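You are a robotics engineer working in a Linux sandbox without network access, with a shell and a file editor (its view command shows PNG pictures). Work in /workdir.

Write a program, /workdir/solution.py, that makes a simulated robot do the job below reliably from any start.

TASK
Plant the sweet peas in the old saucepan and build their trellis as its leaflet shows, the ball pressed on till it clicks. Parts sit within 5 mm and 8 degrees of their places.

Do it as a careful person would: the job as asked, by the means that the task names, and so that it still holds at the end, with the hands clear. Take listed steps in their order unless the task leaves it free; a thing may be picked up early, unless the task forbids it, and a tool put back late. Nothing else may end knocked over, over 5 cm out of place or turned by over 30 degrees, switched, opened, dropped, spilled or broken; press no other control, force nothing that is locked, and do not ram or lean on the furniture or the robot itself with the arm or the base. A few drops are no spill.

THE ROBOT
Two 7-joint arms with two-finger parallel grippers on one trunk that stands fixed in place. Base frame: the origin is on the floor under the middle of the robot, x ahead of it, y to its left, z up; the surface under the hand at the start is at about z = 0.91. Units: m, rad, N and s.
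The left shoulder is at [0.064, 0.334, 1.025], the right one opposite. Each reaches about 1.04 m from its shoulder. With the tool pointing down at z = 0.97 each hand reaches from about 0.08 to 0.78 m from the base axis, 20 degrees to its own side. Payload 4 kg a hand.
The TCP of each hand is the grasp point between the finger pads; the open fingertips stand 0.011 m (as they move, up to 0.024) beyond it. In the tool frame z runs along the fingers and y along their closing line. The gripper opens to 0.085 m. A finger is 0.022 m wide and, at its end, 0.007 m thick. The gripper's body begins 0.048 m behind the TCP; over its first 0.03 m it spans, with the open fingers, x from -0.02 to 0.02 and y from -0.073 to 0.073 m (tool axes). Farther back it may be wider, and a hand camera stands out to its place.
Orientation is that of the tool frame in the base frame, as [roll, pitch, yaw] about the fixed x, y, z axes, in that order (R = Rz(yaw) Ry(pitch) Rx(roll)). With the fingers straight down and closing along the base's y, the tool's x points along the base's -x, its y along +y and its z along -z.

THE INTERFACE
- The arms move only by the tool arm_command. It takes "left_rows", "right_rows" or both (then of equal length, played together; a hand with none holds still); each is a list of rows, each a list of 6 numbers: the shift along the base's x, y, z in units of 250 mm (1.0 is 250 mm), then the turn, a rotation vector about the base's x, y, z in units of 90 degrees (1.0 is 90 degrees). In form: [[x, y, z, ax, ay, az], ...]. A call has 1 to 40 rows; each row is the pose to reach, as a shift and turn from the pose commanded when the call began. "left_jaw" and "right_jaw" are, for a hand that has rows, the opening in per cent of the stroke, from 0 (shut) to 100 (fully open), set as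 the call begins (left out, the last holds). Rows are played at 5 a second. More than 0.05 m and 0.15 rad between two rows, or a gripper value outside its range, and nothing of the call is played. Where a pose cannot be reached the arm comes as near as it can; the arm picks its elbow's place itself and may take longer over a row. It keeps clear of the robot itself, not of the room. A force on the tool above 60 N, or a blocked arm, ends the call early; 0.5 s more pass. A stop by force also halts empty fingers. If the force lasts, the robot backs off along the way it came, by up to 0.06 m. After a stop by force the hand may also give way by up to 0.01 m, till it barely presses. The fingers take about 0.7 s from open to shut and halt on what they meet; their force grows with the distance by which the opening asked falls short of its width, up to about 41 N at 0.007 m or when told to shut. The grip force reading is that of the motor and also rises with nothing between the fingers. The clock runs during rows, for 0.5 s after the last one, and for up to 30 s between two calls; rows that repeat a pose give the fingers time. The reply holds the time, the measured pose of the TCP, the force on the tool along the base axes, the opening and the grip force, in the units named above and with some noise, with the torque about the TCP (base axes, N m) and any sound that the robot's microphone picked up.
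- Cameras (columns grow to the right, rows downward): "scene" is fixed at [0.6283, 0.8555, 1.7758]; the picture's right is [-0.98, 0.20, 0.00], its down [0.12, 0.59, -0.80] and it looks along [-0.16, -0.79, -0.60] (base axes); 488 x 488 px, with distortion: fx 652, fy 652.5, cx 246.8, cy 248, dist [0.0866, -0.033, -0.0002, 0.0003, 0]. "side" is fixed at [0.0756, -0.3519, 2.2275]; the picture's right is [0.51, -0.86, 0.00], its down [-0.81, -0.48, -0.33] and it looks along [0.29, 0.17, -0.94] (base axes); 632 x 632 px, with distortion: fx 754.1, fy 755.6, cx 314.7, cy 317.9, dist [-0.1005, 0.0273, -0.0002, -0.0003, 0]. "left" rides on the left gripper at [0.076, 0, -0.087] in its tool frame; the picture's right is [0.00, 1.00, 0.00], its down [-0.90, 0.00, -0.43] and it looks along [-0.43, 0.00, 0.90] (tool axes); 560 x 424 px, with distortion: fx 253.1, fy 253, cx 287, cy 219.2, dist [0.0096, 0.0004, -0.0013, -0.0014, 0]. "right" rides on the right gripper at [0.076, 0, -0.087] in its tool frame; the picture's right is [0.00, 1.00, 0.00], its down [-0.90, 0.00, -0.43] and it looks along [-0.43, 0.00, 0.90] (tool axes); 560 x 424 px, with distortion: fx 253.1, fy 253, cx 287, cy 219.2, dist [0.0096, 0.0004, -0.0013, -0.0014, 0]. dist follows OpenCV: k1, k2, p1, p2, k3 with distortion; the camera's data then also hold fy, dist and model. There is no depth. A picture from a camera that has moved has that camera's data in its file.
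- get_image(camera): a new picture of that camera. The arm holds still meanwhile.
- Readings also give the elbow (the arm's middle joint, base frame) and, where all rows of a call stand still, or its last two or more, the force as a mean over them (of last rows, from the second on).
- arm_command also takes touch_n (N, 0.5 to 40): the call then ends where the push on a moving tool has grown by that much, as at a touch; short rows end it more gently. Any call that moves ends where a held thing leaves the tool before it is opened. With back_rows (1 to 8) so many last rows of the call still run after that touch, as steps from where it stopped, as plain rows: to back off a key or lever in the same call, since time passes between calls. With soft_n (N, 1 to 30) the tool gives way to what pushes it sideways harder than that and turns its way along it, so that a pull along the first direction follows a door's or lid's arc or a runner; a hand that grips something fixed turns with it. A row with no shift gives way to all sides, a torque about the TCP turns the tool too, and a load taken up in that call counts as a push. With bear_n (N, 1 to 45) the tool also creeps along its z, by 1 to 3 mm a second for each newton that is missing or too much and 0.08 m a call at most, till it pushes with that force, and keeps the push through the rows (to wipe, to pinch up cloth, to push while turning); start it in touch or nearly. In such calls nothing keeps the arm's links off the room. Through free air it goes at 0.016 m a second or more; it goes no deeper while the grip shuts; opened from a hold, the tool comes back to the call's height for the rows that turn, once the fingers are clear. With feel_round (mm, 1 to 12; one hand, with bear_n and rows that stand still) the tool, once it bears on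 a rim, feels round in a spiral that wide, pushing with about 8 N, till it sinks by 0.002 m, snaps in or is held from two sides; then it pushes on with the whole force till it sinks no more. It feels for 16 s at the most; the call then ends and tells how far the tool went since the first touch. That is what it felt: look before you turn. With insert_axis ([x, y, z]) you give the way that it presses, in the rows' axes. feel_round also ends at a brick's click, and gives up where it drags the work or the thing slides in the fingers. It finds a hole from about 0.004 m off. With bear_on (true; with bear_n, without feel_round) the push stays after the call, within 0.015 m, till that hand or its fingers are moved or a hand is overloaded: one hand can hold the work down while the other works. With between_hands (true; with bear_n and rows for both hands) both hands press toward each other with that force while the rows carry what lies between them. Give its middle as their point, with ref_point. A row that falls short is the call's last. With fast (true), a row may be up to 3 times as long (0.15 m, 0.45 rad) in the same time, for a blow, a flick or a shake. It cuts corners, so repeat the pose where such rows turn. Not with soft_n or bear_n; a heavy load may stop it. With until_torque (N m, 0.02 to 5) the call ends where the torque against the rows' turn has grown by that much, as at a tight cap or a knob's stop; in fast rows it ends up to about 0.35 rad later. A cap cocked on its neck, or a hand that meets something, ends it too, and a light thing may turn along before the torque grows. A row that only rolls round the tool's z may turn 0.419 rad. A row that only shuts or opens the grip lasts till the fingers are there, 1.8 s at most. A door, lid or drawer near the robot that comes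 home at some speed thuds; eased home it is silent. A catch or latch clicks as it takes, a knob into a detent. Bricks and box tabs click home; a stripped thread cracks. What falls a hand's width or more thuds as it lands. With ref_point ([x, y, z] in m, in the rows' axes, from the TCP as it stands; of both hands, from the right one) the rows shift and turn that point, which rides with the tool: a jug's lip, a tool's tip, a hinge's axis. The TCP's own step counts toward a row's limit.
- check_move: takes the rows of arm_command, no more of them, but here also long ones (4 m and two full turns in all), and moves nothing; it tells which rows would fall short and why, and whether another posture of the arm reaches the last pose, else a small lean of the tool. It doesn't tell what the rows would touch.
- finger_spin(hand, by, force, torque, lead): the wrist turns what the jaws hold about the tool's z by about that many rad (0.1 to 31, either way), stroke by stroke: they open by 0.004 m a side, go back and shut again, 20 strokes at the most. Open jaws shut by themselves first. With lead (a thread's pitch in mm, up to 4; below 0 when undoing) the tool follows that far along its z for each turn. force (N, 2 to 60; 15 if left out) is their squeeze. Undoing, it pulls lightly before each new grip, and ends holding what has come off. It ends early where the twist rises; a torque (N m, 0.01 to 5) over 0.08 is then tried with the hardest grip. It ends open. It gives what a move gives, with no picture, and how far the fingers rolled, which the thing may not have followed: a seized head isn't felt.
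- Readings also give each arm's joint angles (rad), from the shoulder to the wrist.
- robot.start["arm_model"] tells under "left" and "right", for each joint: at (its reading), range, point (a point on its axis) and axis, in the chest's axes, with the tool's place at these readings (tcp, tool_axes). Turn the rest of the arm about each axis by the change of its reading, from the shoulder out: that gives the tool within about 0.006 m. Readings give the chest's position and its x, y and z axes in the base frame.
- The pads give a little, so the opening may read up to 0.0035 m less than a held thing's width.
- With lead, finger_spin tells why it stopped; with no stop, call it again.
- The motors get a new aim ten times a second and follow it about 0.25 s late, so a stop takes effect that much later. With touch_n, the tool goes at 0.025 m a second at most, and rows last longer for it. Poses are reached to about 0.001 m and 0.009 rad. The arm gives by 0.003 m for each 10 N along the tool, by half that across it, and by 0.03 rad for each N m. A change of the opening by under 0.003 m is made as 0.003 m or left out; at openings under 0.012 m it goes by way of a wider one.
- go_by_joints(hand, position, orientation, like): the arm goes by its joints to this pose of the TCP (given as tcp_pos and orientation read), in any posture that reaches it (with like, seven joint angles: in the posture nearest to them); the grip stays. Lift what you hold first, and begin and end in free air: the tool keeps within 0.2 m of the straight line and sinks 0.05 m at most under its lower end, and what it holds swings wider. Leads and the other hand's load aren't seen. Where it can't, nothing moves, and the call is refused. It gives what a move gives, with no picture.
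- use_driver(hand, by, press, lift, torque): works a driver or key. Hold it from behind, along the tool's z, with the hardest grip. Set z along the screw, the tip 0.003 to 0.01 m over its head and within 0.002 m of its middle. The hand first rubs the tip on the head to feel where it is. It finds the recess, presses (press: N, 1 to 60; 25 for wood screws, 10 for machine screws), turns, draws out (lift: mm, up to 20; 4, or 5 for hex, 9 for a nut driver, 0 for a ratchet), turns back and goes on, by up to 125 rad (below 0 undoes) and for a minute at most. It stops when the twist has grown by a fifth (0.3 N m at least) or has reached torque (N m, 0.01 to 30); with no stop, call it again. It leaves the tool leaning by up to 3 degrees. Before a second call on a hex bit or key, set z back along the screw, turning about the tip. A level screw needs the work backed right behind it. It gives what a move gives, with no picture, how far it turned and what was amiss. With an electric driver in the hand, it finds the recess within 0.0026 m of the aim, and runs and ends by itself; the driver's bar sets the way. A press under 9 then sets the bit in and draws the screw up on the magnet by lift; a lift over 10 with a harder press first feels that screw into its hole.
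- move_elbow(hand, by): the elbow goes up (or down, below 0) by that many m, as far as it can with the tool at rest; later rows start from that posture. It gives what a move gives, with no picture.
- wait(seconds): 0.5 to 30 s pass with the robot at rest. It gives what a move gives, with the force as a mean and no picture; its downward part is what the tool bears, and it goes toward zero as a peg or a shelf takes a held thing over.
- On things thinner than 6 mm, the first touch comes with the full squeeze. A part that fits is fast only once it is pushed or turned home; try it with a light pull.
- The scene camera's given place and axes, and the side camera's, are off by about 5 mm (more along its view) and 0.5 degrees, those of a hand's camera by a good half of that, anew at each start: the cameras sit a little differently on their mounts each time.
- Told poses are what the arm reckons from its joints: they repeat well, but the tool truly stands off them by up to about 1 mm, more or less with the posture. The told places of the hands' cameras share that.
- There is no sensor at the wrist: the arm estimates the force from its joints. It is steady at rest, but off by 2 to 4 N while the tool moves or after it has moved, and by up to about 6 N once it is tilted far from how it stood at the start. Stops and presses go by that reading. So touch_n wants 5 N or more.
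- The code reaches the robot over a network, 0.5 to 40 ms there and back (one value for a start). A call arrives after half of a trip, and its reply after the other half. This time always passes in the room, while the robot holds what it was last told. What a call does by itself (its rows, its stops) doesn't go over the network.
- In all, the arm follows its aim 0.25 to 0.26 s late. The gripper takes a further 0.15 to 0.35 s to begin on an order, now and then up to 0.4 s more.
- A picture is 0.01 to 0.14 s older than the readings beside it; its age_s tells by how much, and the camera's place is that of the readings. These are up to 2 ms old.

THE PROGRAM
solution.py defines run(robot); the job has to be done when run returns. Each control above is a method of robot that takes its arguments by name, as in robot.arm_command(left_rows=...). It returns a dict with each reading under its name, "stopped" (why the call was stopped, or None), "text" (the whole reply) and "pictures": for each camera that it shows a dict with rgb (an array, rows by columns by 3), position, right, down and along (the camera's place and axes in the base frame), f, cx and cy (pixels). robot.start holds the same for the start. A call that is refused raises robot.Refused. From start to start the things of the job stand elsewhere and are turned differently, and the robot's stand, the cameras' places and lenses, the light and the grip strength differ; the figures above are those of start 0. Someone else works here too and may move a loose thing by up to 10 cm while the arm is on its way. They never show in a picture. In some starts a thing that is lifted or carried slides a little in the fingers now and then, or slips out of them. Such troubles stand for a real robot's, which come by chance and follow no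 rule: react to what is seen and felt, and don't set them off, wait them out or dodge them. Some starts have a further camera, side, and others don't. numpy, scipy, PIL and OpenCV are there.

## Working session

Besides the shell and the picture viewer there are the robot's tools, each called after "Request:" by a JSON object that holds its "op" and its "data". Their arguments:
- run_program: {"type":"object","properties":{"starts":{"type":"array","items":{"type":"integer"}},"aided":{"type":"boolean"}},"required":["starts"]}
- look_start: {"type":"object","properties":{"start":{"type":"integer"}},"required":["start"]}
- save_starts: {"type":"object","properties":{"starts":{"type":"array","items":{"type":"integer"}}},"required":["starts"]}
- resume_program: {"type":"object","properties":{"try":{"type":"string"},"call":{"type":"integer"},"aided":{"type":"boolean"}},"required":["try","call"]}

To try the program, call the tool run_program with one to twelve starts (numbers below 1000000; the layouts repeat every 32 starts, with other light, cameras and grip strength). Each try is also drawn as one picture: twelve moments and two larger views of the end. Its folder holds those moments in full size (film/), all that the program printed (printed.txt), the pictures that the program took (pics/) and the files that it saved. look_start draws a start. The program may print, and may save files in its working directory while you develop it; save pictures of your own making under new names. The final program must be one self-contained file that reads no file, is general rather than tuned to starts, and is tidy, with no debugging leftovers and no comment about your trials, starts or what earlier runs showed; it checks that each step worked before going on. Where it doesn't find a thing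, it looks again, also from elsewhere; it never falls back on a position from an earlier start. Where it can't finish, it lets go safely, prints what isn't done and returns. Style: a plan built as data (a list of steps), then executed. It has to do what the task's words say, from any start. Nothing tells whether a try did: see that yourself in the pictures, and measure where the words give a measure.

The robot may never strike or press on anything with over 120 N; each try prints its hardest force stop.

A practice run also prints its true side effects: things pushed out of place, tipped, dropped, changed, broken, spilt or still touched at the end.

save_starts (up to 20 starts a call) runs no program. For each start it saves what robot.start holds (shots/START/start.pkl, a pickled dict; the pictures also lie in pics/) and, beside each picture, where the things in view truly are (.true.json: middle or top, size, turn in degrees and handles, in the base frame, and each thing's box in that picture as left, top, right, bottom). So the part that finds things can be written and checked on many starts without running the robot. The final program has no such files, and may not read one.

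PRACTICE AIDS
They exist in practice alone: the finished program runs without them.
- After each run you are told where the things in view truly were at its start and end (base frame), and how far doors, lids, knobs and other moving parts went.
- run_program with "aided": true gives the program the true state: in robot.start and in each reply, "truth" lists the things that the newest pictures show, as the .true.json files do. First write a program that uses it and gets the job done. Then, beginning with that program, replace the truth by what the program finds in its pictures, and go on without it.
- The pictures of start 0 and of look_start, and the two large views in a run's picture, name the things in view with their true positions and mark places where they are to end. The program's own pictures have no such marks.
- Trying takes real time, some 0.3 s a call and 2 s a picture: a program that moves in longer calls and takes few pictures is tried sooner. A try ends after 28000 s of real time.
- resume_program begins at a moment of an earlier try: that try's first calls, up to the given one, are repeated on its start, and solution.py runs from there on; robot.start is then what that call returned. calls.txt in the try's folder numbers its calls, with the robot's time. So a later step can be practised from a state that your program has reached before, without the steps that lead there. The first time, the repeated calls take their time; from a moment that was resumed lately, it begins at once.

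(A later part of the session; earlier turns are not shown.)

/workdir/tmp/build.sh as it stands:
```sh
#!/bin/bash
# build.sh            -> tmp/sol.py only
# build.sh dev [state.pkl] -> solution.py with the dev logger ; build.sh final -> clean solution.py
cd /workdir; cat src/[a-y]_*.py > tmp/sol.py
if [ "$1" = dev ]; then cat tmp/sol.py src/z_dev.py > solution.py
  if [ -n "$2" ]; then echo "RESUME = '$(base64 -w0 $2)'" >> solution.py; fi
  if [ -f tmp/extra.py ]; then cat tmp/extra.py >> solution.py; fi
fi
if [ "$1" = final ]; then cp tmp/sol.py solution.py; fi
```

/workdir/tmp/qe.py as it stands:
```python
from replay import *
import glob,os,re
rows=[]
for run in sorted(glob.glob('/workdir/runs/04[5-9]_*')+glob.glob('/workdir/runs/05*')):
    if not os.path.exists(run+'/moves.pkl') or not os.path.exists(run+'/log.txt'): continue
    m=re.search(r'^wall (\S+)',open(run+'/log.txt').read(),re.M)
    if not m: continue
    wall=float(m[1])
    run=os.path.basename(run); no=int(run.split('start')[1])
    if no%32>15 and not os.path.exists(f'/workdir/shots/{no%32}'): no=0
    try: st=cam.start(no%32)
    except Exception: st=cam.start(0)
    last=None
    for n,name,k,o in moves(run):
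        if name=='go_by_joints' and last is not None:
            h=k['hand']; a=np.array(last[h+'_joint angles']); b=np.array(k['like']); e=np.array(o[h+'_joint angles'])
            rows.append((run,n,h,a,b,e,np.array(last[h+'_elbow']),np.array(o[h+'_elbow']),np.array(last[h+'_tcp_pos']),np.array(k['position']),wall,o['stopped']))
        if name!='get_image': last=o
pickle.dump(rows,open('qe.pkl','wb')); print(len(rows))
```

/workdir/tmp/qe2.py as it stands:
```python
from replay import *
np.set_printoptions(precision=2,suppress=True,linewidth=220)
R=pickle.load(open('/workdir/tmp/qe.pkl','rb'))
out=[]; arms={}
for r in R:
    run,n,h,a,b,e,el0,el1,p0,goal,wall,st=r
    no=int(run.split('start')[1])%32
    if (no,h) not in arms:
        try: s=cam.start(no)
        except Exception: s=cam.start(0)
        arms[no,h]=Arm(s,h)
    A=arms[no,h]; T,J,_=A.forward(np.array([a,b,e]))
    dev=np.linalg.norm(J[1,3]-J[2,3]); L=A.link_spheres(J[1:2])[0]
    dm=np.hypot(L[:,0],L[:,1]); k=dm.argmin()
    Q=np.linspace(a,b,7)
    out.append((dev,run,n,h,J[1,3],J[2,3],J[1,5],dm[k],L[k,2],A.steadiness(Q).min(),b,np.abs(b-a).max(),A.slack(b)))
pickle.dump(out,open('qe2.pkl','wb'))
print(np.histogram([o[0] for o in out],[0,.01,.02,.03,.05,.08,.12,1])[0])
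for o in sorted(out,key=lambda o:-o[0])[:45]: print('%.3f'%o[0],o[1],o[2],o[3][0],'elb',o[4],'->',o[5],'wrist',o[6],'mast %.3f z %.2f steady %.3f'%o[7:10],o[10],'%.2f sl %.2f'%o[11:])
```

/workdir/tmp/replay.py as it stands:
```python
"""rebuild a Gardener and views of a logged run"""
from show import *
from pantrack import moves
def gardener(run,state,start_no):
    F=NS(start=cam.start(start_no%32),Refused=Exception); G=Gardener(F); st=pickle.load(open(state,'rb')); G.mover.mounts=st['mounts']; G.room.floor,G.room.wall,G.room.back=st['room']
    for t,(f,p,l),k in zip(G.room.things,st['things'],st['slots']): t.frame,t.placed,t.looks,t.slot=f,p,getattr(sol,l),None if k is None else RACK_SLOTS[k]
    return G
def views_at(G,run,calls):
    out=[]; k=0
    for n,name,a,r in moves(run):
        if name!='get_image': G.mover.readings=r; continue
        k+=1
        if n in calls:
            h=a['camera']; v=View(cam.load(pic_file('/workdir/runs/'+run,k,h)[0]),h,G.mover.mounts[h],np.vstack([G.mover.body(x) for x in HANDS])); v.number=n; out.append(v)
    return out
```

Request:
{"op": "resume_program", "data": {"try": "055_start454", "call": 435, "aided": true}}

```text
start 454: the program ran to its end; ended at 662 s after 37 calls; force stops 0; side effects: none; picture: runs/056_start454/film.png
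truly, at the start (base frame, m): old red saucepan middle [0.521, -0.037, 0.962], turned -88.0 degrees; white trellis hoop middle [0.435, -0.335, 0.918], turned -87.0 degrees; sweet pea seedling middle [0.357, -0.02, 0.951], turned -90.0 degrees; blue trellis hoop middle [0.604, 0.101, 0.918], turned -105.0 degrees; sweet pea seedling middle [0.677, -0.155, 0.951], turned -80.0 degrees; beaded cane middle [0.581, -0.374, 1.06], turned -94.0 degrees; sweet pea label middle [0.578, -0.424, 0.962], turned -94.0 degrees; sweet pea seedling middle [0.382, -0.104, 0.951], turned 51.0 degrees; beaded cane middle [0.585, -0.324, 1.06], turned -94.0 degrees; beaded cane middle [0.588, -0.274, 1.06], turned -94.0 degrees; green trellis dome middle [0.428, 0.161, 0.948], turned -74.0 degrees; yellow ball finial middle [0.358, -0.451, 0.925], turned 19.0 degrees; cane rack middle [0.583, -0.349, 0.93], turned -94.0 degrees
truly, at the end (base frame, m): old red saucepan middle [0.521, -0.037, 0.962], turned -88.0 degrees; white trellis hoop middle [0.522, -0.104, 1.156], turned 152.0 degrees; sweet pea seedling middle [0.483, -0.104, 0.991], turned -116.0 degrees; blue trellis hoop middle [0.525, -0.101, 1.083], turned -88.0 degrees; sweet pea seedling middle [0.544, -0.135, 0.991], turned -57.0 degrees; beaded cane middle [0.494, -0.159, 1.07], turned -88.0 degrees; sweet pea label middle [0.461, -0.141, 0.998], turned -91.0 degrees; sweet pea seedling middle [0.542, -0.066, 0.991], turned 48.0 degrees; beaded cane middle [0.489, -0.048, 1.07], turned -43.0 degrees; beaded cane middle [0.588, -0.1, 1.07], turned -73.0 degrees; green trellis dome middle [0.539, -0.101, 1.237], turned -88.0 degrees; yellow ball finial middle [0.523, -0.101, 1.283], turned -150.0 degrees
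All steps are done.
```

```bash
cd /workdir/tmp; grep -v "best_of\|  mates" ../runs/056_start454/log.txt | cut -c1-170; t=$(grep -o "fit [0-9]*_measure" ../runs/056_start454/log.txt | head -2 | cut -c5- | paste -sd' '); python show.py 056_start454 $t
```

```text
choose ball right aside False leeway 0 w 0.03 tilt 75 az 0 above 0 at [ 0.3762 -0.445   0.925 ]
  #436 t610 r arm jaw=52 p[ 0.4865 -0.1717  1.2908] F[-0.7 -0.1  1.1] w0.0441 g0  
  #438 t615 r go_  p[ 0.4304 -0.333   1.102 ] F[ 0.1 -0.7  2.6] w0.0441 g0  qerr 0.29
  #439 t617 r go_  p[ 0.3806 -0.3948  1.0381] F[ 1.8 -0.4  1.3] w0.0441 g0  qerr 0.20
  fit 442_confirm_0: BALL [-0.5 0.1 0.0|-1.3 2.3 -2.0] 62/93
  #444 t624 r arm touch=8 p[ 0.3483 -0.4482  0.9428] F[-0.2 -0.4  2.1] w0.0441 g0  
  #445 t625 r arm jaw=0 p[ 0.3483 -0.448   0.9427] F[ 0.7 -2.   1.5] w0.0304 g22  
  fit 447_glance_1: BALL [0.5 1.2 0.8|4.0 -4.3 3.5] 60/77
  fit 453_glance_2: BALL [0.1 -0.6 -0.7|-2.6 1.7 -1.6] 49/73
  #455 t640 l arm jaw=100 p[0.4572 0.0122 1.283 ] F[0.8 0.5 0.6] w0.0851 g0  
  fit 459_measure_11: BALL [0.2 -0.7 -0.1|-0.6 0.4 -0.3] 21/31,54/77; DOME [-0.1 0.1 0.0|-0.0 -0.0 0.0] 387/414,450/577
  grip #459 moved 4.0 mytilt 7 ball: err[0.1 0.2 2.2] true z[1.307, 1.351] tilt 7 yaw -151.0 (mine -61.3)
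  fit 462_measure_20: BALL [-0.1 -0.5 0.1|-0.4 0.2 -0.2] 28/32,52/76; DOME [-0.0 0.0 -0.1|-0.0 0.0 0.0] 398/418,515/677
  grip #462 moved 0.6 mytilt 0 ball: err[-0.2 -0.4 1.7] true z[1.284, 1.324] tilt 1 yaw -150.0 (mine -60.3)
  #464 t651 r arm touch=6 p[ 0.5115 -0.1146  1.2959] F[-0.1 -0.2  2.1] w0.0301 g22  
  #465 t654 r arm touch=18 p[ 0.5115 -0.1152  1.2908] F[-1.5 -0.9  5. ] w0.0301 g23 stopped in row 14 (right hand): TOUCH  heard: snap
  #467 t656 r arm jaw=44 p[ 0.5125 -0.1141  1.2914] F[-0.6 -0.5  2.3] w0.0374 g0  
  #468 t658 r arm touch=8 p[ 0.4826 -0.1448  1.3048] F[1.  0.9 0.5] w0.0374 g0  
  fit 470_find_at_21: BALL [0.9 0.3 1.8|0.3 0.1 0.0] 58/59,59/77
  fit 470_find_at_22: BALL [-0.4 -0.1 -0.2|0.2 0.2 0.0] 58/59,59/77
   True ball: err[0.7 -0.1 1.2] true z[1.263, 1.302] tilt 0 yaw -150.0 (mine -60.0)
== ball done at call 470 t 658 cpu 5
All steps are done.Traceback (most recent call last):
  File "/workdir/tmp/show.py", line 28, in <module>
    d=load_fit(f); ims+=[fitpic(v,list(zip(d['shapes'],d['after'])),460) for v in d['views']]
  File "/workdir/tmp/show.py", line 15, in load_fit
    v=View(cam.load(pic_file(run,n,h)[0]),h,np.eye(4),np.array([[0,0,-5,0.01,0]])); v.frame=frame; v.free=np.unpackbits(free).reshape(v.free.shape).astype(np.float32); v.number=n; V.append(v)
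                    ~~~~~~~~^^^^^^^^^
  File "/workdir/tmp/show.py", line 9, in pic_file
    assert h in l[n-1],(n,h,l[n-1])
           ^^^^^^^^^^^
AssertionError: (4, 'left', '/workdir/runs/056_start454/pics/502_right.png')
```

View /workdir/tmp/a.png

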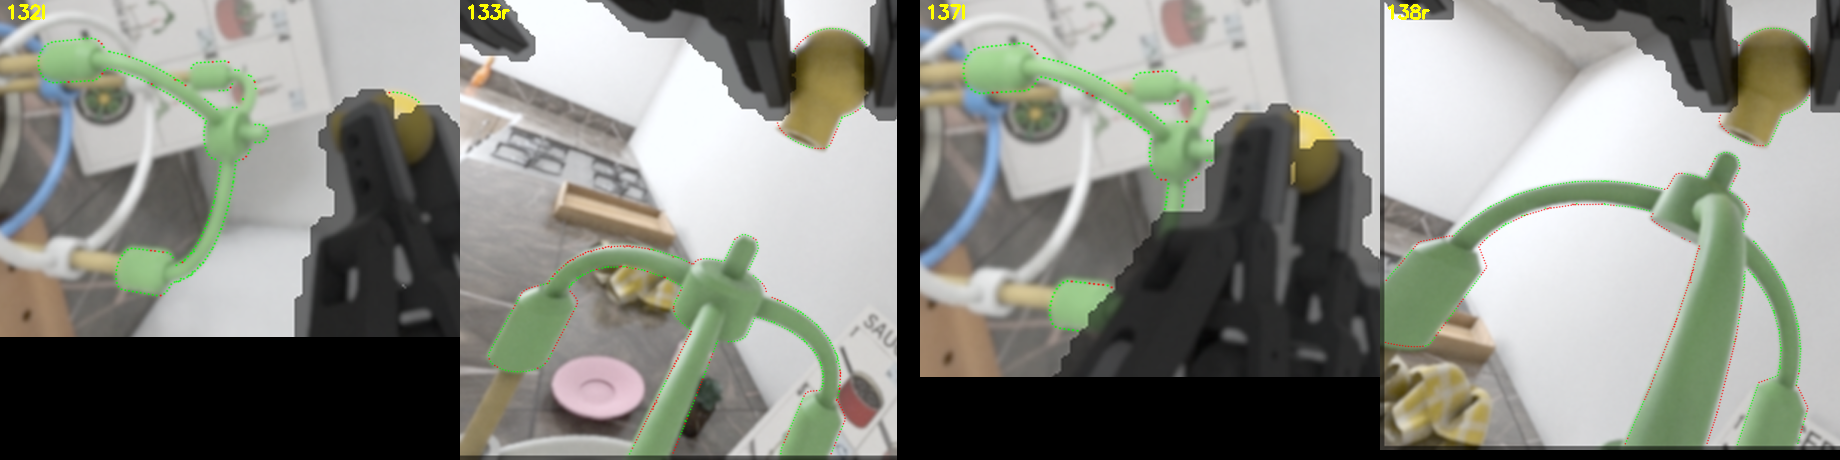

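```bash
cd /workdir; bash tmp/build.sh dev; tail -1 solution.py | cut -c1-60
```

```text
    except Exception as e: print("CRASH", repr(e), [f"{f.nam
```

Request:
{"op": "run_program", "data": {"starts": [480,481,482,483,176,177,178,181,183,184,185,187], "aided": true}}

```text
start 480: the program ran to its end; ended at 631 s after 449 calls; force stops 0; side effects: none; picture: runs/057_start480/film.png
truly, at the start (base frame, m): old red saucepan middle [0.496, -0.034, 0.962], turned -85.0 degrees; white trellis hoop middle [0.315, -0.342, 0.918], turned 177.0 degrees; sweet pea seedling middle [0.304, -0.021, 0.951], turned -93.0 degrees; blue trellis hoop middle [0.561, 0.131, 0.918], turned -73.0 degrees; sweet pea seedling middle [0.334, -0.111, 0.951], turned -55.0 degrees; beaded cane middle [0.477, -0.391, 1.06], turned -77.0 degrees; sweet pea label middle [0.487, -0.44, 0.962], turned -77.0 degrees; sweet pea seedling middle [0.33, -0.203, 0.951], turned -175.0 degrees; beaded cane middle [0.466, -0.342, 1.06], turned -77.0 degrees; beaded cane middle [0.455, -0.293, 1.06], turned -77.0 degrees; green trellis dome middle [0.34, 0.119, 0.948], turned -83.0 degrees; yellow ball finial middle [0.265, -0.224, 0.925], turned -154.0 degrees; cane rack middle [0.471, -0.366, 0.93], turned -77.0 degrees; trellis leaflet middle [0.766, -0.06, 1.043], turned -90.0 degrees
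truly, at the end (base frame, m): old red saucepan middle [0.496, -0.034, 0.962], turned -85.0 degrees; white trellis hoop middle [0.504, -0.099, 1.156], turned -85.0 degrees; sweet pea seedling middle [0.461, -0.104, 0.991], turned -123.0 degrees; blue trellis hoop middle [0.504, -0.099, 1.083], turned -85.0 degrees; sweet pea seedling middle [0.517, -0.064, 0.991], turned -62.0 degrees; beaded cane middle [0.474, -0.157, 1.07], turned -55.0 degrees; sweet pea label middle [0.441, -0.141, 0.998], turned -84.0 degrees; sweet pea seedling middle [0.524, -0.133, 0.991], turned -176.0 degrees; beaded cane middle [0.465, -0.047, 1.07], turned -25.0 degrees; beaded cane middle [0.565, -0.094, 1.07], turned -41.0 degrees; green trellis dome middle [0.494, -0.114, 1.237], turned 155.0 degrees; yellow ball finial middle [0.501, -0.099, 1.283], turned -174.0 degrees; trellis leaflet middle [0.766, -0.06, 1.043], turned -90.0 degrees
Step 'slide on the white hoop': the white hoop has slid in the fingers.
All steps are done.

start 481: the program ran to its end; ended at 619 s after 454 calls; force stops 0; side effects: none; picture: runs/057_start481/film.png
truly, at the start (base frame, m): old red saucepan middle [0.509, -0.08, 0.962], turned -91.0 degrees; white trellis hoop middle [0.411, -0.407, 0.918], turned 79.0 degrees; sweet pea seedling middle [0.357, -0.07, 0.951], turned -90.0 degrees; blue trellis hoop middle [0.629, 0.061, 0.918], turned -92.0 degrees; sweet pea seedling middle [0.338, -0.134, 0.951], turned -82.0 degrees; beaded cane middle [0.569, -0.445, 1.06], turned -87.0 degrees; sweet pea label middle [0.572, -0.494, 0.962], turned -87.0 degrees; sweet pea seedling middle [0.362, -0.271, 0.951], turned -3.0 degrees; beaded cane middle [0.566, -0.395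, 1.06], turned -87.0 degrees; beaded cane middle [0.564, -0.345, 1.06], turned -87.0 degrees; green trellis dome middle [0.472, 0.115, 0.948], turned -86.0 degrees; yellow ball finial middle [0.455, -0.285, 0.925], turned 39.0 degrees; cane rack middle [0.567, -0.42, 0.93], turned -87.0 degrees
truly, at the end (base frame, m): old red saucepan middle [0.509, -0.08, 0.962], turned -91.0 degrees; white trellis hoop middle [0.508, -0.148, 1.156], turned 149.0 degrees; sweet pea seedling middle [0.528, -0.111, 0.991], turned -107.0 degrees; blue trellis hoop middle [0.513, -0.146, 1.083], turned -91.0 degrees; sweet pea seedling middle [0.528, -0.18, 0.991], turned -98.0 degrees; beaded cane middle [0.476, -0.201, 1.07], turned -60.0 degrees; sweet pea label middle [0.445, -0.181, 0.997], turned -90.0 degrees; sweet pea seedling middle [0.467, -0.144, 0.991], turned 10.0 degrees; beaded cane middle [0.478, -0.09, 1.07], turned -46.0 degrees; beaded cane middle [0.573, -0.147, 1.07], turned -62.0 degrees; green trellis dome middle [0.524, -0.146, 1.237], turned -92.0 degrees; yellow ball finial middle [0.508, -0.146, 1.283], turned -166.0 degrees; small pink saucer middle [0.652, 0.28, 0.919], turned -90.0 degrees; bare succulent middle [0.772, 0.22, 0.945], turned -90.0 degrees
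Step 'slide on the blue hoop': the blue hoop has slid in the fingers.
Step 'set the dome on the canes': the dome has slid in the fingers.
All steps are done.

start 482: the program ran to its end; ended at 640 s after 448 calls; force stops 0; side effects: none; picture: runs/057_start482/film.png
truly, at the start (base frame, m): old red saucepan middle [0.468, -0.031, 0.962], turned -92.0 degrees; white trellis hoop middle [0.357, -0.374, 0.918], turned -70.0 degrees; sweet pea seedling middle [0.618, -0.161, 0.951], turned -65.0 degrees; blue trellis hoop middle [0.564, 0.101, 0.918], turned -106.0 degrees; sweet pea seedling middle [0.297, -0.08, 0.951], turned -115.0 degrees; beaded cane middle [0.537, -0.377, 1.06], turned -90.0 degrees; sweet pea label middle [0.537, -0.427, 0.962], turned -90.0 degrees; sweet pea seedling middle [0.3, -0.202, 0.951], turned -102.0 degrees; beaded cane middle [0.538, -0.327, 1.06], turned -90.0 degrees; beaded cane middle [0.538, -0.277, 1.06], turned -90.0 degrees; green trellis dome middle [0.356, 0.114, 0.948], turned -91.0 degrees; yellow ball finial middle [0.409, -0.24, 0.925], turned 96.0 degrees; cane rack middle [0.537, -0.352, 0.93], turned -90.0 degrees
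truly, at the end (base frame, m): old red saucepan middle [0.468, -0.031, 0.962], turned -92.0 degrees; white trellis hoop middle [0.465, -0.094, 1.156], turned 28.0 degrees; sweet pea seedling middle [0.486, -0.061, 0.991], turned -54.0 degrees; blue trellis hoop middle [0.469, -0.097, 1.083], turned -93.0 degrees; sweet pea seedling middle [0.486, -0.131, 0.991], turned -137.0 degrees; beaded cane middle [0.432, -0.151, 1.07], turned -77.0 degrees; sweet pea label middle [0.401, -0.13, 0.997], turned -94.0 degrees; sweet pea seedling middle [0.427, -0.096, 0.991], turned -97.0 degrees; beaded cane middle [0.436, -0.04, 1.07], turned -31.0 degrees; beaded cane middle [0.53, -0.098, 1.07], turned -63.0 degrees; green trellis dome middle [0.458, -0.11, 1.237], turned 148.0 degrees; yellow ball finial middle [0.467, -0.096, 1.283], turned -164.0 degrees
All steps are done.

start 483: the program ran to its end; ended at 609 s after 452 calls; force stops 0; side effects: none; picture: runs/057_start483/film.png
truly, at the start (base frame, m): old red saucepan middle [0.502, -0.125, 0.962], turned -90.0 degrees; white trellis hoop middle [0.422, -0.47, 0.918], turned -4.0 degrees; sweet pea seedling middle [0.351, -0.118, 0.951], turned -86.0 degrees; blue trellis hoop middle [0.61, -0.015, 0.918], turned -85.0 degrees; sweet pea seedling middle [0.327, -0.217, 0.951], turned -157.0 degrees; beaded cane middle [0.592, -0.469, 1.06], turned -69.0 degrees; sweet pea label middle [0.61, -0.516, 0.962], turned -69.0 degrees; sweet pea seedling middle [0.36, -0.3, 0.951], turned -1.0 degrees; beaded cane middle [0.575, -0.423, 1.06], turned -69.0 degrees; beaded cane middle [0.557, -0.376, 1.06], turned -69.0 degrees; green trellis dome middle [0.447, 0.062, 0.948], turned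 -81.0 degrees; yellow ball finial middle [0.471, -0.323, 0.925], turned -20.0 degrees; cane rack middle [0.583, -0.446, 0.93], turned -69.0 degrees; small pink saucer middle [0.652, 0.23, 0.919], turned -90.0 degrees; trellis leaflet middle [0.816, -0.16, 1.043], turned -90.0 degrees; bare succulent middle [0.772, 0.17, 0.945], turned -90.0 degrees
truly, at the end (base frame, m): old red saucepan middle [0.502, -0.125, 0.962], turned -90.0 degrees; white trellis hoop middle [0.501, -0.192, 1.156], turned 150.0 degrees; sweet pea seedling middle [0.524, -0.156, 0.991], turned -110.0 degrees; blue trellis hoop middle [0.504, -0.19, 1.083], turned -89.0 degrees; sweet pea seedling middle [0.522, -0.224, 0.991], turned 177.0 degrees; beaded cane middle [0.47, -0.245, 1.07], turned -44.0 degrees; sweet pea label middle [0.438, -0.226, 0.997], turned -92.0 degrees; sweet pea seedling middle [0.462, -0.19, 0.991], turned 3.0 degrees; beaded cane middle [0.47, -0.135, 1.07], turned -30.0 degrees; beaded cane middle [0.566, -0.19, 1.07], turned -46.0 degrees; green trellis dome middle [0.518, -0.19, 1.237], turned -91.0 degrees; yellow ball finial middle [0.502, -0.19, 1.283], turned -116.0 degrees
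All steps are done.

start 176: the program ran to its end; ended at 613 s after 458 calls; force stops 0; side effects: none; picture: runs/057_start176/film.png
truly, at the start (base frame, m): old red saucepan middle [0.402, -0.125, 0.962], turned -90.0 degrees; white trellis hoop middle [0.308, -0.442, 0.918], turned -30.0 degrees; sweet pea seedling middle [0.551, -0.168, 0.951], turned -22.0 degrees; blue trellis hoop middle [0.516, 0.044, 0.918], turned -96.0 degrees; sweet pea seedling middle [0.259, -0.18, 0.951], turned 133.0 degrees; beaded cane middle [0.467, -0.462, 1.06], turned -87.0 degrees; sweet pea label middle [0.469, -0.512, 0.962], turned -88.0 degrees; sweet pea seedling middle [0.242, -0.269, 0.951], turned 105.0 degrees; beaded cane middle [0.465, -0.413, 1.06], turned -87.0 degrees; beaded cane middle [0.463, -0.363, 1.06], turned -87.0 degrees; green trellis dome middle [0.343, 0.057, 0.948], turned -100.0 degrees; yellow ball finial middle [0.579, -0.391, 0.925], turned -141.0 degrees; cane rack middle [0.466, -0.437, 0.93], turned -88.0 degrees; trellis leaflet middle [0.716, -0.16, 1.043], turned -90.0 degrees; small pink saucer middle [0.552, 0.23, 0.919], turned -90.0 degrees; bare succulent middle [0.672, 0.17, 0.945], turned -90.0 degrees
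truly, at the end (base frame, m): old red saucepan middle [0.402, -0.125, 0.962], turned -90.0 degrees; white trellis hoop middle [0.404, -0.19, 1.156], turned -90.0 degrees; sweet pea seedling middle [0.422, -0.227, 0.991], turned -24.0 degrees; blue trellis hoop middle [0.405, -0.189, 1.083], turned -89.0 degrees; sweet pea seedling middle [0.423, -0.155, 0.991], turned 126.0 degrees; beaded cane middle [0.37, -0.246, 1.07], turned -44.0 degrees; sweet pea label middle [0.338, -0.226, 0.998], turned -91.0 degrees; sweet pea seedling middle [0.362, -0.19, 0.991], turned 105.0 degrees; beaded cane middle [0.37, -0.135, 1.07], turned -46.0 degrees; beaded cane middle [0.466, -0.19, 1.07], turned -62.0 degrees; green trellis dome middle [0.418, -0.19, 1.237], turned -91.0 degrees; yellow ball finial middle [0.402, -0.19, 1.283], turned -124.0 degrees
All steps are done.

start 177: the program ran to its end; ended at 698 s after 522 calls; force stops 0; side effects: none; picture: runs/057_start177/film.png
truly, at the start (base frame, m): old red saucepan middle [0.457, -0.027, 0.962], turned -88.0 degrees; white trellis hoop middle [0.399, -0.393, 0.918], turned 158.0 degrees; sweet pea seedling middle [0.295, -0.079, 0.951], turned 13.0 degrees; blue trellis hoop middle [0.512, 0.139, 0.918], turned -103.0 degrees; sweet pea seedling middle [0.609, -0.144, 0.951], turned 97.0 degrees; beaded cane middle [0.582, -0.361, 1.06], turned -95.0 degrees; sweet pea label middle [0.577, -0.411, 0.962], turned -95.0 degrees; sweet pea seedling middle [0.308, -0.203, 0.951], turned -12.0 degrees; beaded cane middle [0.586, -0.312, 1.06], turned -95.0 degrees; beaded cane middle [0.591, -0.262, 1.06], turned -95.0 degrees; green trellis dome middle [0.34, 0.143, 0.948], turned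 -90.0 degrees; yellow ball finial middle [0.45, -0.24, 0.925], turned 108.0 degrees; trellis leaflet middle [0.766, -0.06, 1.043], turned -90.0 degrees; cane rack middle [0.584, -0.336, 0.93], turned -95.0 degrees; small pink saucer middle [0.602, 0.33, 0.919], turned -90.0 degrees; bare succulent middle [0.722, 0.27, 0.945], turned -90.0 degrees
truly, at the end (base frame, m): old red saucepan middle [0.457, -0.027, 0.962], turned -88.0 degrees; white trellis hoop middle [0.462, -0.092, 1.156], turned -88.0 degrees; sweet pea seedling middle [0.481, -0.127, 0.991], turned -4.0 degrees; blue trellis hoop middle [0.463, -0.093, 1.083], turned -88.0 degrees; sweet pea seedling middle [0.477, -0.056, 0.991], turned 113.0 degrees; beaded cane middle [0.429, -0.149, 1.07], turned -30.0 degrees; sweet pea label middle [0.397, -0.131, 0.998], turned -92.0 degrees; sweet pea seedling middle [0.42, -0.093, 0.991], turned 0.0 degrees; beaded cane middle [0.426, -0.038, 1.07], turned -43.0 degrees; beaded cane middle [0.523, -0.09, 1.07], turned -73.0 degrees; green trellis dome middle [0.452, -0.106, 1.237], turned 152.0 degrees; yellow ball finial middle [0.459, -0.092, 1.283], turned -162.0 degrees
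The white hoop has slipped out of the fingers.
Step 'slide on the white hoop': the white hoop has slid in the fingers.
All steps are done.

start 178: the program ran to its end; ended at 588 s after 432 calls; force stops 0; side effects: none; picture: runs/057_start178/film.png
truly, at the start (base frame, m): old red saucepan middle [0.452, -0.025, 0.962], turned -90.0 degrees; white trellis hoop middle [0.345, -0.286, 0.918], turned -92.0 degrees; sweet pea seedling middle [0.285, -0.078, 0.951], turned 38.0 degrees; blue trellis hoop middle [0.527, 0.161, 0.918], turned -75.0 degrees; sweet pea seedling middle [0.609, -0.092, 0.951], turned -57.0 degrees; beaded cane middle [0.519, -0.359, 1.06], turned -91.0 degrees; sweet pea label middle [0.518, -0.409, 0.962], turned -91.0 degrees; sweet pea seedling middle [0.324, -0.167, 0.951], turned 3.0 degrees; beaded cane middle [0.519, -0.309, 1.06], turned -91.0 degrees; beaded cane middle [0.52, -0.259, 1.06], turned -91.0 degrees; green trellis dome middle [0.335, 0.126, 0.948], turned -91.0 degrees; yellow ball finial middle [0.606, -0.332, 0.925], turned 119.0 degrees; cane rack middle [0.519, -0.334, 0.93], turned -91.0 degrees
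truly, at the end (base frame, m): old red saucepan middle [0.452, -0.025, 0.962], turned -90.0 degrees; white trellis hoop middle [0.451, -0.092, 1.156], turned 150.0 degrees; sweet pea seedling middle [0.412, -0.091, 0.991], turned 20.0 degrees; blue trellis hoop middle [0.456, -0.09, 1.083], turned -89.0 degrees; sweet pea seedling middle [0.471, -0.125, 0.991], turned -55.0 degrees; beaded cane middle [0.42, -0.146, 1.07], turned -75.0 degrees; sweet pea label middle [0.388, -0.126, 0.997], turned -90.0 degrees; sweet pea seedling middle [0.473, -0.056, 0.991], turned 0.0 degrees; beaded cane middle [0.42, -0.035, 1.07], turned -60.0 degrees; beaded cane middle [0.516, -0.09, 1.07], turned -61.0 degrees; green trellis dome middle [0.469, -0.09, 1.237], turned -90.0 degrees; yellow ball finial middle [0.453, -0.09, 1.283], turned -121.0 degrees
Step 'slide on the white hoop': the white hoop has slid in the fingers.
All steps are done.

start 181: the program ran to its end; ended at 607 s after 437 calls; force stops 0; side effects: none; picture: runs/057_start181/film.png
truly, at the start (base frame, m): old red saucepan middle [0.502, -0.075, 0.962], turned -90.0 degrees; white trellis hoop middle [0.371, -0.367, 0.918], turned 174.0 degrees; sweet pea seedling middle [0.362, -0.071, 0.951], turned -92.0 degrees; blue trellis hoop middle [0.611, 0.108, 0.918], turned -78.0 degrees; sweet pea seedling middle [0.643, -0.257, 0.951], turned -111.0 degrees; beaded cane middle [0.524, -0.437, 1.06], turned -99.0 degrees; sweet pea label middle [0.516, -0.486, 0.962], turned -99.0 degrees; sweet pea seedling middle [0.644, -0.334, 0.951], turned -145.0 degrees; beaded cane middle [0.532, -0.388, 1.06], turned -99.0 degrees; beaded cane middle [0.54, -0.338, 1.06], turned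 -99.0 degrees; green trellis dome middle [0.392, 0.063, 0.948], turned -88.0 degrees; yellow ball finial middle [0.332, -0.225, 0.925], turned 77.0 degrees; cane rack middle [0.528, -0.412, 0.93], turned -99.0 degrees; trellis leaflet middle [0.816, -0.11, 1.043], turned -90.0 degrees; small pink saucer middle [0.652, 0.28, 0.919], turned -90.0 degrees
truly, at the end (base frame, m): old red saucepan middle [0.502, -0.075, 0.962], turned -90.0 degrees; white trellis hoop middle [0.504, -0.14, 1.156], turned -91.0 degrees; sweet pea seedling middle [0.522, -0.105, 0.991], turned -116.0 degrees; blue trellis hoop middle [0.504, -0.141, 1.083], turned -89.0 degrees; sweet pea seedling middle [0.523, -0.176, 0.991], turned -90.0 degrees; beaded cane middle [0.469, -0.195, 1.07], turned -74.0 degrees; sweet pea label middle [0.438, -0.177, 0.997], turned -93.0 degrees; sweet pea seedling middle [0.463, -0.14, 0.991], turned -117.0 degrees; beaded cane middle [0.47, -0.085, 1.07], turned -67.0 degrees; beaded cane middle [0.566, -0.141, 1.07], turned -78.0 degrees; green trellis dome middle [0.518, -0.14, 1.237], turned -92.0 degrees; yellow ball finial middle [0.502, -0.14, 1.283], turned -169.0 degrees; small pink saucer middle [0.652, 0.28, 0.919], turned -90.0 degrees; trellis leaflet middle [0.816, -0.11, 1.043], turned -90.0 degrees
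All steps are done.

start 183: the program ran to its end; ended at 609 s after 442 calls; force stops 0; side effects: none; picture: runs/057_start183/film.png
truly, at the start (base frame, m): old red saucepan middle [0.456, -0.022, 0.962], turned -89.0 degrees; white trellis hoop middle [0.327, -0.401, 0.918], turned -88.0 degrees; sweet pea seedling middle [0.307, -0.043, 0.951], turned 3.0 degrees; blue trellis hoop middle [0.546, 0.099, 0.918], turned -99.0 degrees; sweet pea seedling middle [0.362, -0.218, 0.951], turned 105.0 degrees; beaded cane middle [0.494, -0.386, 1.06], turned -107.0 degrees; sweet pea label middle [0.479, -0.434, 0.962], turned -107.0 degrees; sweet pea seedling middle [0.304, -0.156, 0.951], turned 9.0 degrees; beaded cane middle [0.509, -0.339, 1.06], turned -107.0 degrees; beaded cane middle [0.524, -0.291, 1.06], turned -107.0 degrees; green trellis dome middle [0.35, 0.107, 0.948], turned -94.0 degrees; yellow ball finial middle [0.275, -0.099, 0.925], turned 174.0 degrees; cane rack middle [0.502, -0.362, 0.93], turned -107.0 degrees; small pink saucer middle [0.602, 0.33, 0.919], turned -90.0 degrees
truly, at the end (base frame, m): old red saucepan middle [0.456, -0.022, 0.962], turned -89.0 degrees; white trellis hoop middle [0.456, -0.085, 1.156], turned 31.0 degrees; sweet pea seedling middle [0.477, -0.051, 0.991], turned -16.0 degrees; blue trellis hoop middle [0.46, -0.086, 1.083], turned -89.0 degrees; sweet pea seedling middle [0.478, -0.122, 0.991], turned 117.0 degrees; beaded cane middle [0.425, -0.143, 1.07], turned -74.0 degrees; sweet pea label middle [0.393, -0.124, 0.998], turned -90.0 degrees; sweet pea seedling middle [0.417, -0.086, 0.991], turned 7.0 degrees; beaded cane middle [0.424, -0.032, 1.07], turned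 -44.0 degrees; beaded cane middle [0.521, -0.086, 1.07], turned -75.0 degrees; green trellis dome middle [0.449, -0.101, 1.237], turned 150.0 degrees; yellow ball finial middle [0.457, -0.087, 1.283], turned -179.0 degrees
All steps are done.

start 184: the program ran to its end; ended at 587 s after 429 calls; force stops 0; side effects: none; picture: runs/057_start184/film.png
truly, at the start (base frame, m): old red saucepan middle [0.5, -0.045, 0.962], turned -89.0 degrees; white trellis hoop middle [0.351, -0.352, 0.918], turned -111.0 degrees; sweet pea seedling middle [0.307, -0.02, 0.951], turned -90.0 degrees; blue trellis hoop middle [0.529, 0.162, 0.918], turned -73.0 degrees; sweet pea seedling middle [0.34, -0.098, 0.951], turned 167.0 degrees; beaded cane middle [0.512, -0.345, 1.06], turned -90.0 degrees; sweet pea label middle [0.512, -0.395, 0.962], turned -90.0 degrees; sweet pea seedling middle [0.665, -0.316, 0.951], turned 155.0 degrees; beaded cane middle [0.512, -0.295, 1.06], turned -90.0 degrees; beaded cane middle [0.512, -0.245, 1.06], turned -90.0 degrees; green trellis dome middle [0.346, 0.12, 0.948], turned -87.0 degrees; yellow ball finial middle [0.354, -0.159, 0.925], turned 100.0 degrees; trellis leaflet middle [0.766, -0.06, 1.043], turned -90.0 degrees; cane rack middle [0.512, -0.32, 0.93], turned -90.0 degrees; small pink saucer middle [0.602, 0.33, 0.919], turned -90.0 degrees; bare succulent middle [0.722, 0.27, 0.945], turned -90.0 degrees
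truly, at the end (base frame, m): old red saucepan middle [0.5, -0.045, 0.962], turned -89.0 degrees; white trellis hoop middle [0.5, -0.113, 1.156], turned 151.0 degrees; sweet pea seedling middle [0.52, -0.145, 0.991], turned -131.0 degrees; blue trellis hoop middle [0.503, -0.111, 1.083], turned -88.0 degrees; sweet pea seedling middle [0.521, -0.076, 0.991], turned 162.0 degrees; beaded cane middle [0.47, -0.167, 1.07], turned -74.0 degrees; sweet pea label middle [0.438, -0.148, 0.998], turned -89.0 degrees; sweet pea seedling middle [0.46, -0.112, 0.991], turned -175.0 degrees; beaded cane middle [0.468, -0.056, 1.07], turned -59.0 degrees; beaded cane middle [0.565, -0.11, 1.07], turned -74.0 degrees; green trellis dome middle [0.493, -0.124, 1.237], turned 151.0 degrees; yellow ball finial middle [0.501, -0.11, 1.283], turned -174.0 degrees
All steps are done.

start 185: the program ran to its end; ended at 652 s after 458 calls; force stops 0; side effects: none; picture: runs/057_start185/film.png
truly, at the start (base frame, m): old red saucepan middle [0.469, -0.033, 0.962], turned -96.0 degrees; white trellis hoop middle [0.365, -0.37, 0.918], turned 53.0 degrees; sweet pea seedling middle [0.31, -0.019, 0.951], turned -96.0 degrees; blue trellis hoop middle [0.566, 0.081, 0.918], turned -85.0 degrees; sweet pea seedling middle [0.319, -0.087, 0.951], turned -87.0 degrees; beaded cane middle [0.538, -0.366, 1.06], turned -82.0 degrees; sweet pea label middle [0.545, -0.415, 0.962], turned -82.0 degrees; sweet pea seedling middle [0.338, -0.236, 0.951], turned 90.0 degrees; beaded cane middle [0.532, -0.316, 1.06], turned -82.0 degrees; beaded cane middle [0.525, -0.267, 1.06], turned -82.0 degrees; green trellis dome middle [0.4, 0.163, 0.948], turned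 -104.0 degrees; yellow ball finial middle [0.323, -0.175, 0.925], turned -13.0 degrees; cane rack middle [0.535, -0.341, 0.93], turned -82.0 degrees; trellis leaflet middle [0.76, -0.045, 1.043], turned -90.0 degrees; small pink saucer middle [0.602, 0.33, 0.919], turned -90.0 degrees
truly, at the end (base frame, m): old red saucepan middle [0.469, -0.033, 0.962], turned -96.0 degrees; white trellis hoop middle [0.461, -0.1, 1.156], turned 144.0 degrees; sweet pea seedling middle [0.477, -0.135, 0.991], turned -126.0 degrees; blue trellis hoop middle [0.464, -0.099, 1.083], turned -96.0 degrees; sweet pea seedling middle [0.486, -0.065, 0.991], turned -96.0 degrees; beaded cane middle [0.424, -0.149, 1.07], turned -67.0 degrees; sweet pea label middle [0.395, -0.126, 0.998], turned -97.0 degrees; sweet pea seedling middle [0.421, -0.093, 0.991], turned 112.0 degrees; beaded cane middle [0.437, -0.039, 1.07], turned -36.0 degrees; beaded cane middle [0.526, -0.105, 1.07], turned -51.0 degrees; green trellis dome middle [0.478, -0.1, 1.237], turned -96.0 degrees; yellow ball finial middle [0.462, -0.098, 1.283], turned -153.0 degrees; small pink saucer middle [0.602, 0.33, 0.919], turned -90.0 degrees; bare succulent middle [0.722, 0.27, 0.945], turned -90.0 degrees; trellis leaflet middle [0.76, -0.045, 1.043], turned -90.0 degrees
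All steps are done.

start 187: the program ran to its end; ended at 595 s after 439 calls; force stops 0; side effects: none; picture: runs/057_start187/film.png
truly, at the start (base frame, m): old red saucepan middle [0.502, -0.075, 0.962], turned -90.0 degrees; white trellis hoop middle [0.41, -0.477, 0.918], turned 15.0 degrees; sweet pea seedling middle [0.409, -0.276, 0.951], turned -149.0 degrees; blue trellis hoop middle [0.619, 0.04, 0.918], turned -99.0 degrees; sweet pea seedling middle [0.343, -0.117, 0.951], turned -129.0 degrees; beaded cane middle [0.584, -0.377, 1.06], turned -114.0 degrees; sweet pea label middle [0.564, -0.423, 0.962], turned -114.0 degrees; sweet pea seedling middle [0.326, -0.236, 0.951], turned -51.0 degrees; beaded cane middle [0.604, -0.332, 1.06], turned -114.0 degrees; beaded cane middle [0.624, -0.286, 1.06], turned -114.0 degrees; green trellis dome middle [0.442, 0.104, 0.948], turned -77.0 degrees; yellow ball finial middle [0.405, -0.341, 0.925], turned -24.0 degrees; cane rack middle [0.594, -0.354, 0.93], turned -114.0 degrees; small pink saucer middle [0.652, 0.28, 0.919], turned -90.0 degrees; trellis leaflet middle [0.816, -0.11, 1.043], turned -90.0 degrees; bare succulent middle [0.772, 0.22, 0.945], turned -90.0 degrees
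truly, at the end (base frame, m): old red saucepan middle [0.502, -0.075, 0.962], turned -90.0 degrees; white trellis hoop middle [0.501, -0.142, 1.156], turned 150.0 degrees; sweet pea seedling middle [0.523, -0.175, 0.991], turned -135.0 degrees; blue trellis hoop middle [0.506, -0.138, 1.083], turned -89.0 degrees; sweet pea seedling middle [0.523, -0.106, 0.991], turned -131.0 degrees; beaded cane middle [0.47, -0.196, 1.07], turned -90.0 degrees; sweet pea label middle [0.438, -0.177, 0.997], turned -90.0 degrees; sweet pea seedling middle [0.461, -0.14, 0.991], turned -49.0 degrees; beaded cane middle [0.47, -0.085, 1.07], turned -74.0 degrees; beaded cane middle [0.566, -0.14, 1.07], turned -90.0 degrees; green trellis dome middle [0.518, -0.14, 1.237], turned -90.0 degrees; yellow ball finial middle [0.502, -0.139, 1.283], turned -138.0 degrees
All steps are done.
```

```bash
cd /workdir/runs; for r in 057_*; do awk -v r=$r '/choose ball/{c=$11" "$17} /measure_.*BALL/{split($0,a,"] "); split(a[2],b,";"); s=b[1]} /grip #.* ball:/{n++; if(n==2||n==1){for(i=1;i<=NF;i++){if($i=="mytilt")m=$(i+1); if($i=="tilt")t=$(i+1)}; o=o" | "s" my "m" true "t}} /touch=6/{if(n)k++} END{print r,o,"touches",k}' $r/log.txt; done | cut -c1-150; cd ../tmp; sed -i "s#glob.glob('/workdir/runs/04\[5-9\]_\*')+glob.glob('/workdir/runs/05\*')#glob.glob('/workdir/runs/05[57]_*')#" qe.py; python qe.py; python qe2.py | head -6 | cut -c1-200; grep -c REFUSED ../runs/05[57]*/log.txt | paste -sd' ' | sed 's#../runs/##g; s#/log.txt##g'
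```

```text
057_start176  | 25/30,68/87 my 1 true 1 | 20/28,59/82 my 0 true 2 touches 1
057_start177  | 17/20,76/83 my 2 true 4 | 29/31,75/84 my 0 true 3 touches 1
057_start178  | 23/27,56/83 my 0 true 1 | 19/24,59/87 my 0 true 1 touches 1
057_start181  | 30/30,74/79 my 6 true 8 | 28/32,72/79 my 0 true 1 touches 1
057_start183  | 13/19,80/85 my 1 true 1 | 19/26,79/79 my 1 true 3 touches 1
057_start184  | 18/21,75/83 my 3 true 5 | 28/32,75/83 my 1 true 3 touches 1
057_start185  | 22/29,73/76 my 4 true 6 | 18/20,74/77 my 1 true 1 touches 1
057_start187  | 15/22,61/85 my 4 true 3 | 9/22,60/84 my 2 true 0 touches 1
057_start480  | 15/17,65/70 my 1 true 0 | 8/23,70/73 my 1 true 1 touches 1
057_start481  | 30/30,76/83 my 3 true 5 | 28/31,81/89 my 0 true 2 touches 1
057_start482  | 9/17,78/83 my 3 true 5 | 13/16,78/84 my 2 true 2 touches 1
057_start483  | 25/27,70/85 my 4 true 5 | 29/31,68/82 my 1 true 1 touches 1
3827
[3545  258   23    0    1    0    0]
0.063 057_start177 384 r elb [ 0.18 -0.32  1.43] -> [ 0.24 -0.32  1.41] wrist [ 0.43 -0.13  1.38] mast 0.344 z 1.13 steady 0.101 [ 0.13  0.3  -0.51  1.46 -2.6  -1.82  0.79] 0.56 sl 0.22
0.030 055_start455 157 r elb [ 0.05 -0.18  1.42] -> [ 0.04 -0.2   1.43] wrist [ 0.26 -0.34  1.25] mast 0.185 z 1.42 steady 0.026 [-1.56 -0.36 -1.12  2.33  1.59 -0.71  1.28] 0.36 sl 0.20
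0.028 055_start458 42 r elb [ 0.29 -0.44  1.36] -> [ 0.27 -0.45  1.37] wrist [ 0.16 -0.17  1.27] mast 0.233 z 1.27 steady 0.072 [ 2.66 -0.67  0.94  2.34  1.35  1.69  2.81] 0.54 sl 0.19
0.027 055_start455 156 r elb [ 0.01 -0.18  1.41] -> [ 0.   -0.2   1.42] wrist [ 0.24 -0.3   1.24] mast 0.179 z 1.41 steady 0.026 [-1.29 -0.38 -1.02  2.4   1.44 -0.74  1.23] 0.35 sl 0.13
0.027 055_start455 158 r elb [ 0.09 -0.19  1.42] -> [ 0.07 -0.21  1.43] wrist [ 0.27 -0.38  1.26] mast 0.207 z 1.42 steady 0.028 [-1.83 -0.34 -1.23  2.26  1.74 -0.68  1.33] 0.36 sl 0.27
055_start452:0 055_start453:0 055_start454:1 055_start455:0 055_start456:1 055_start457:1 055_start458:0 055_start459:0 055_start460:0 055_start461:1 055_start462:0 055_start463:0 057_start176:0 057_start177:0 057_start178:0 057_start181:2 057_start183:0 057_start184:0 057_start185:1 057_start187:0 057_start480:0 057_start481:2 057_start482:0 057_start483:0Exception ignored on flushing sys.stdout:
BrokenPipeError: [Errno 32] Broken pipe
```

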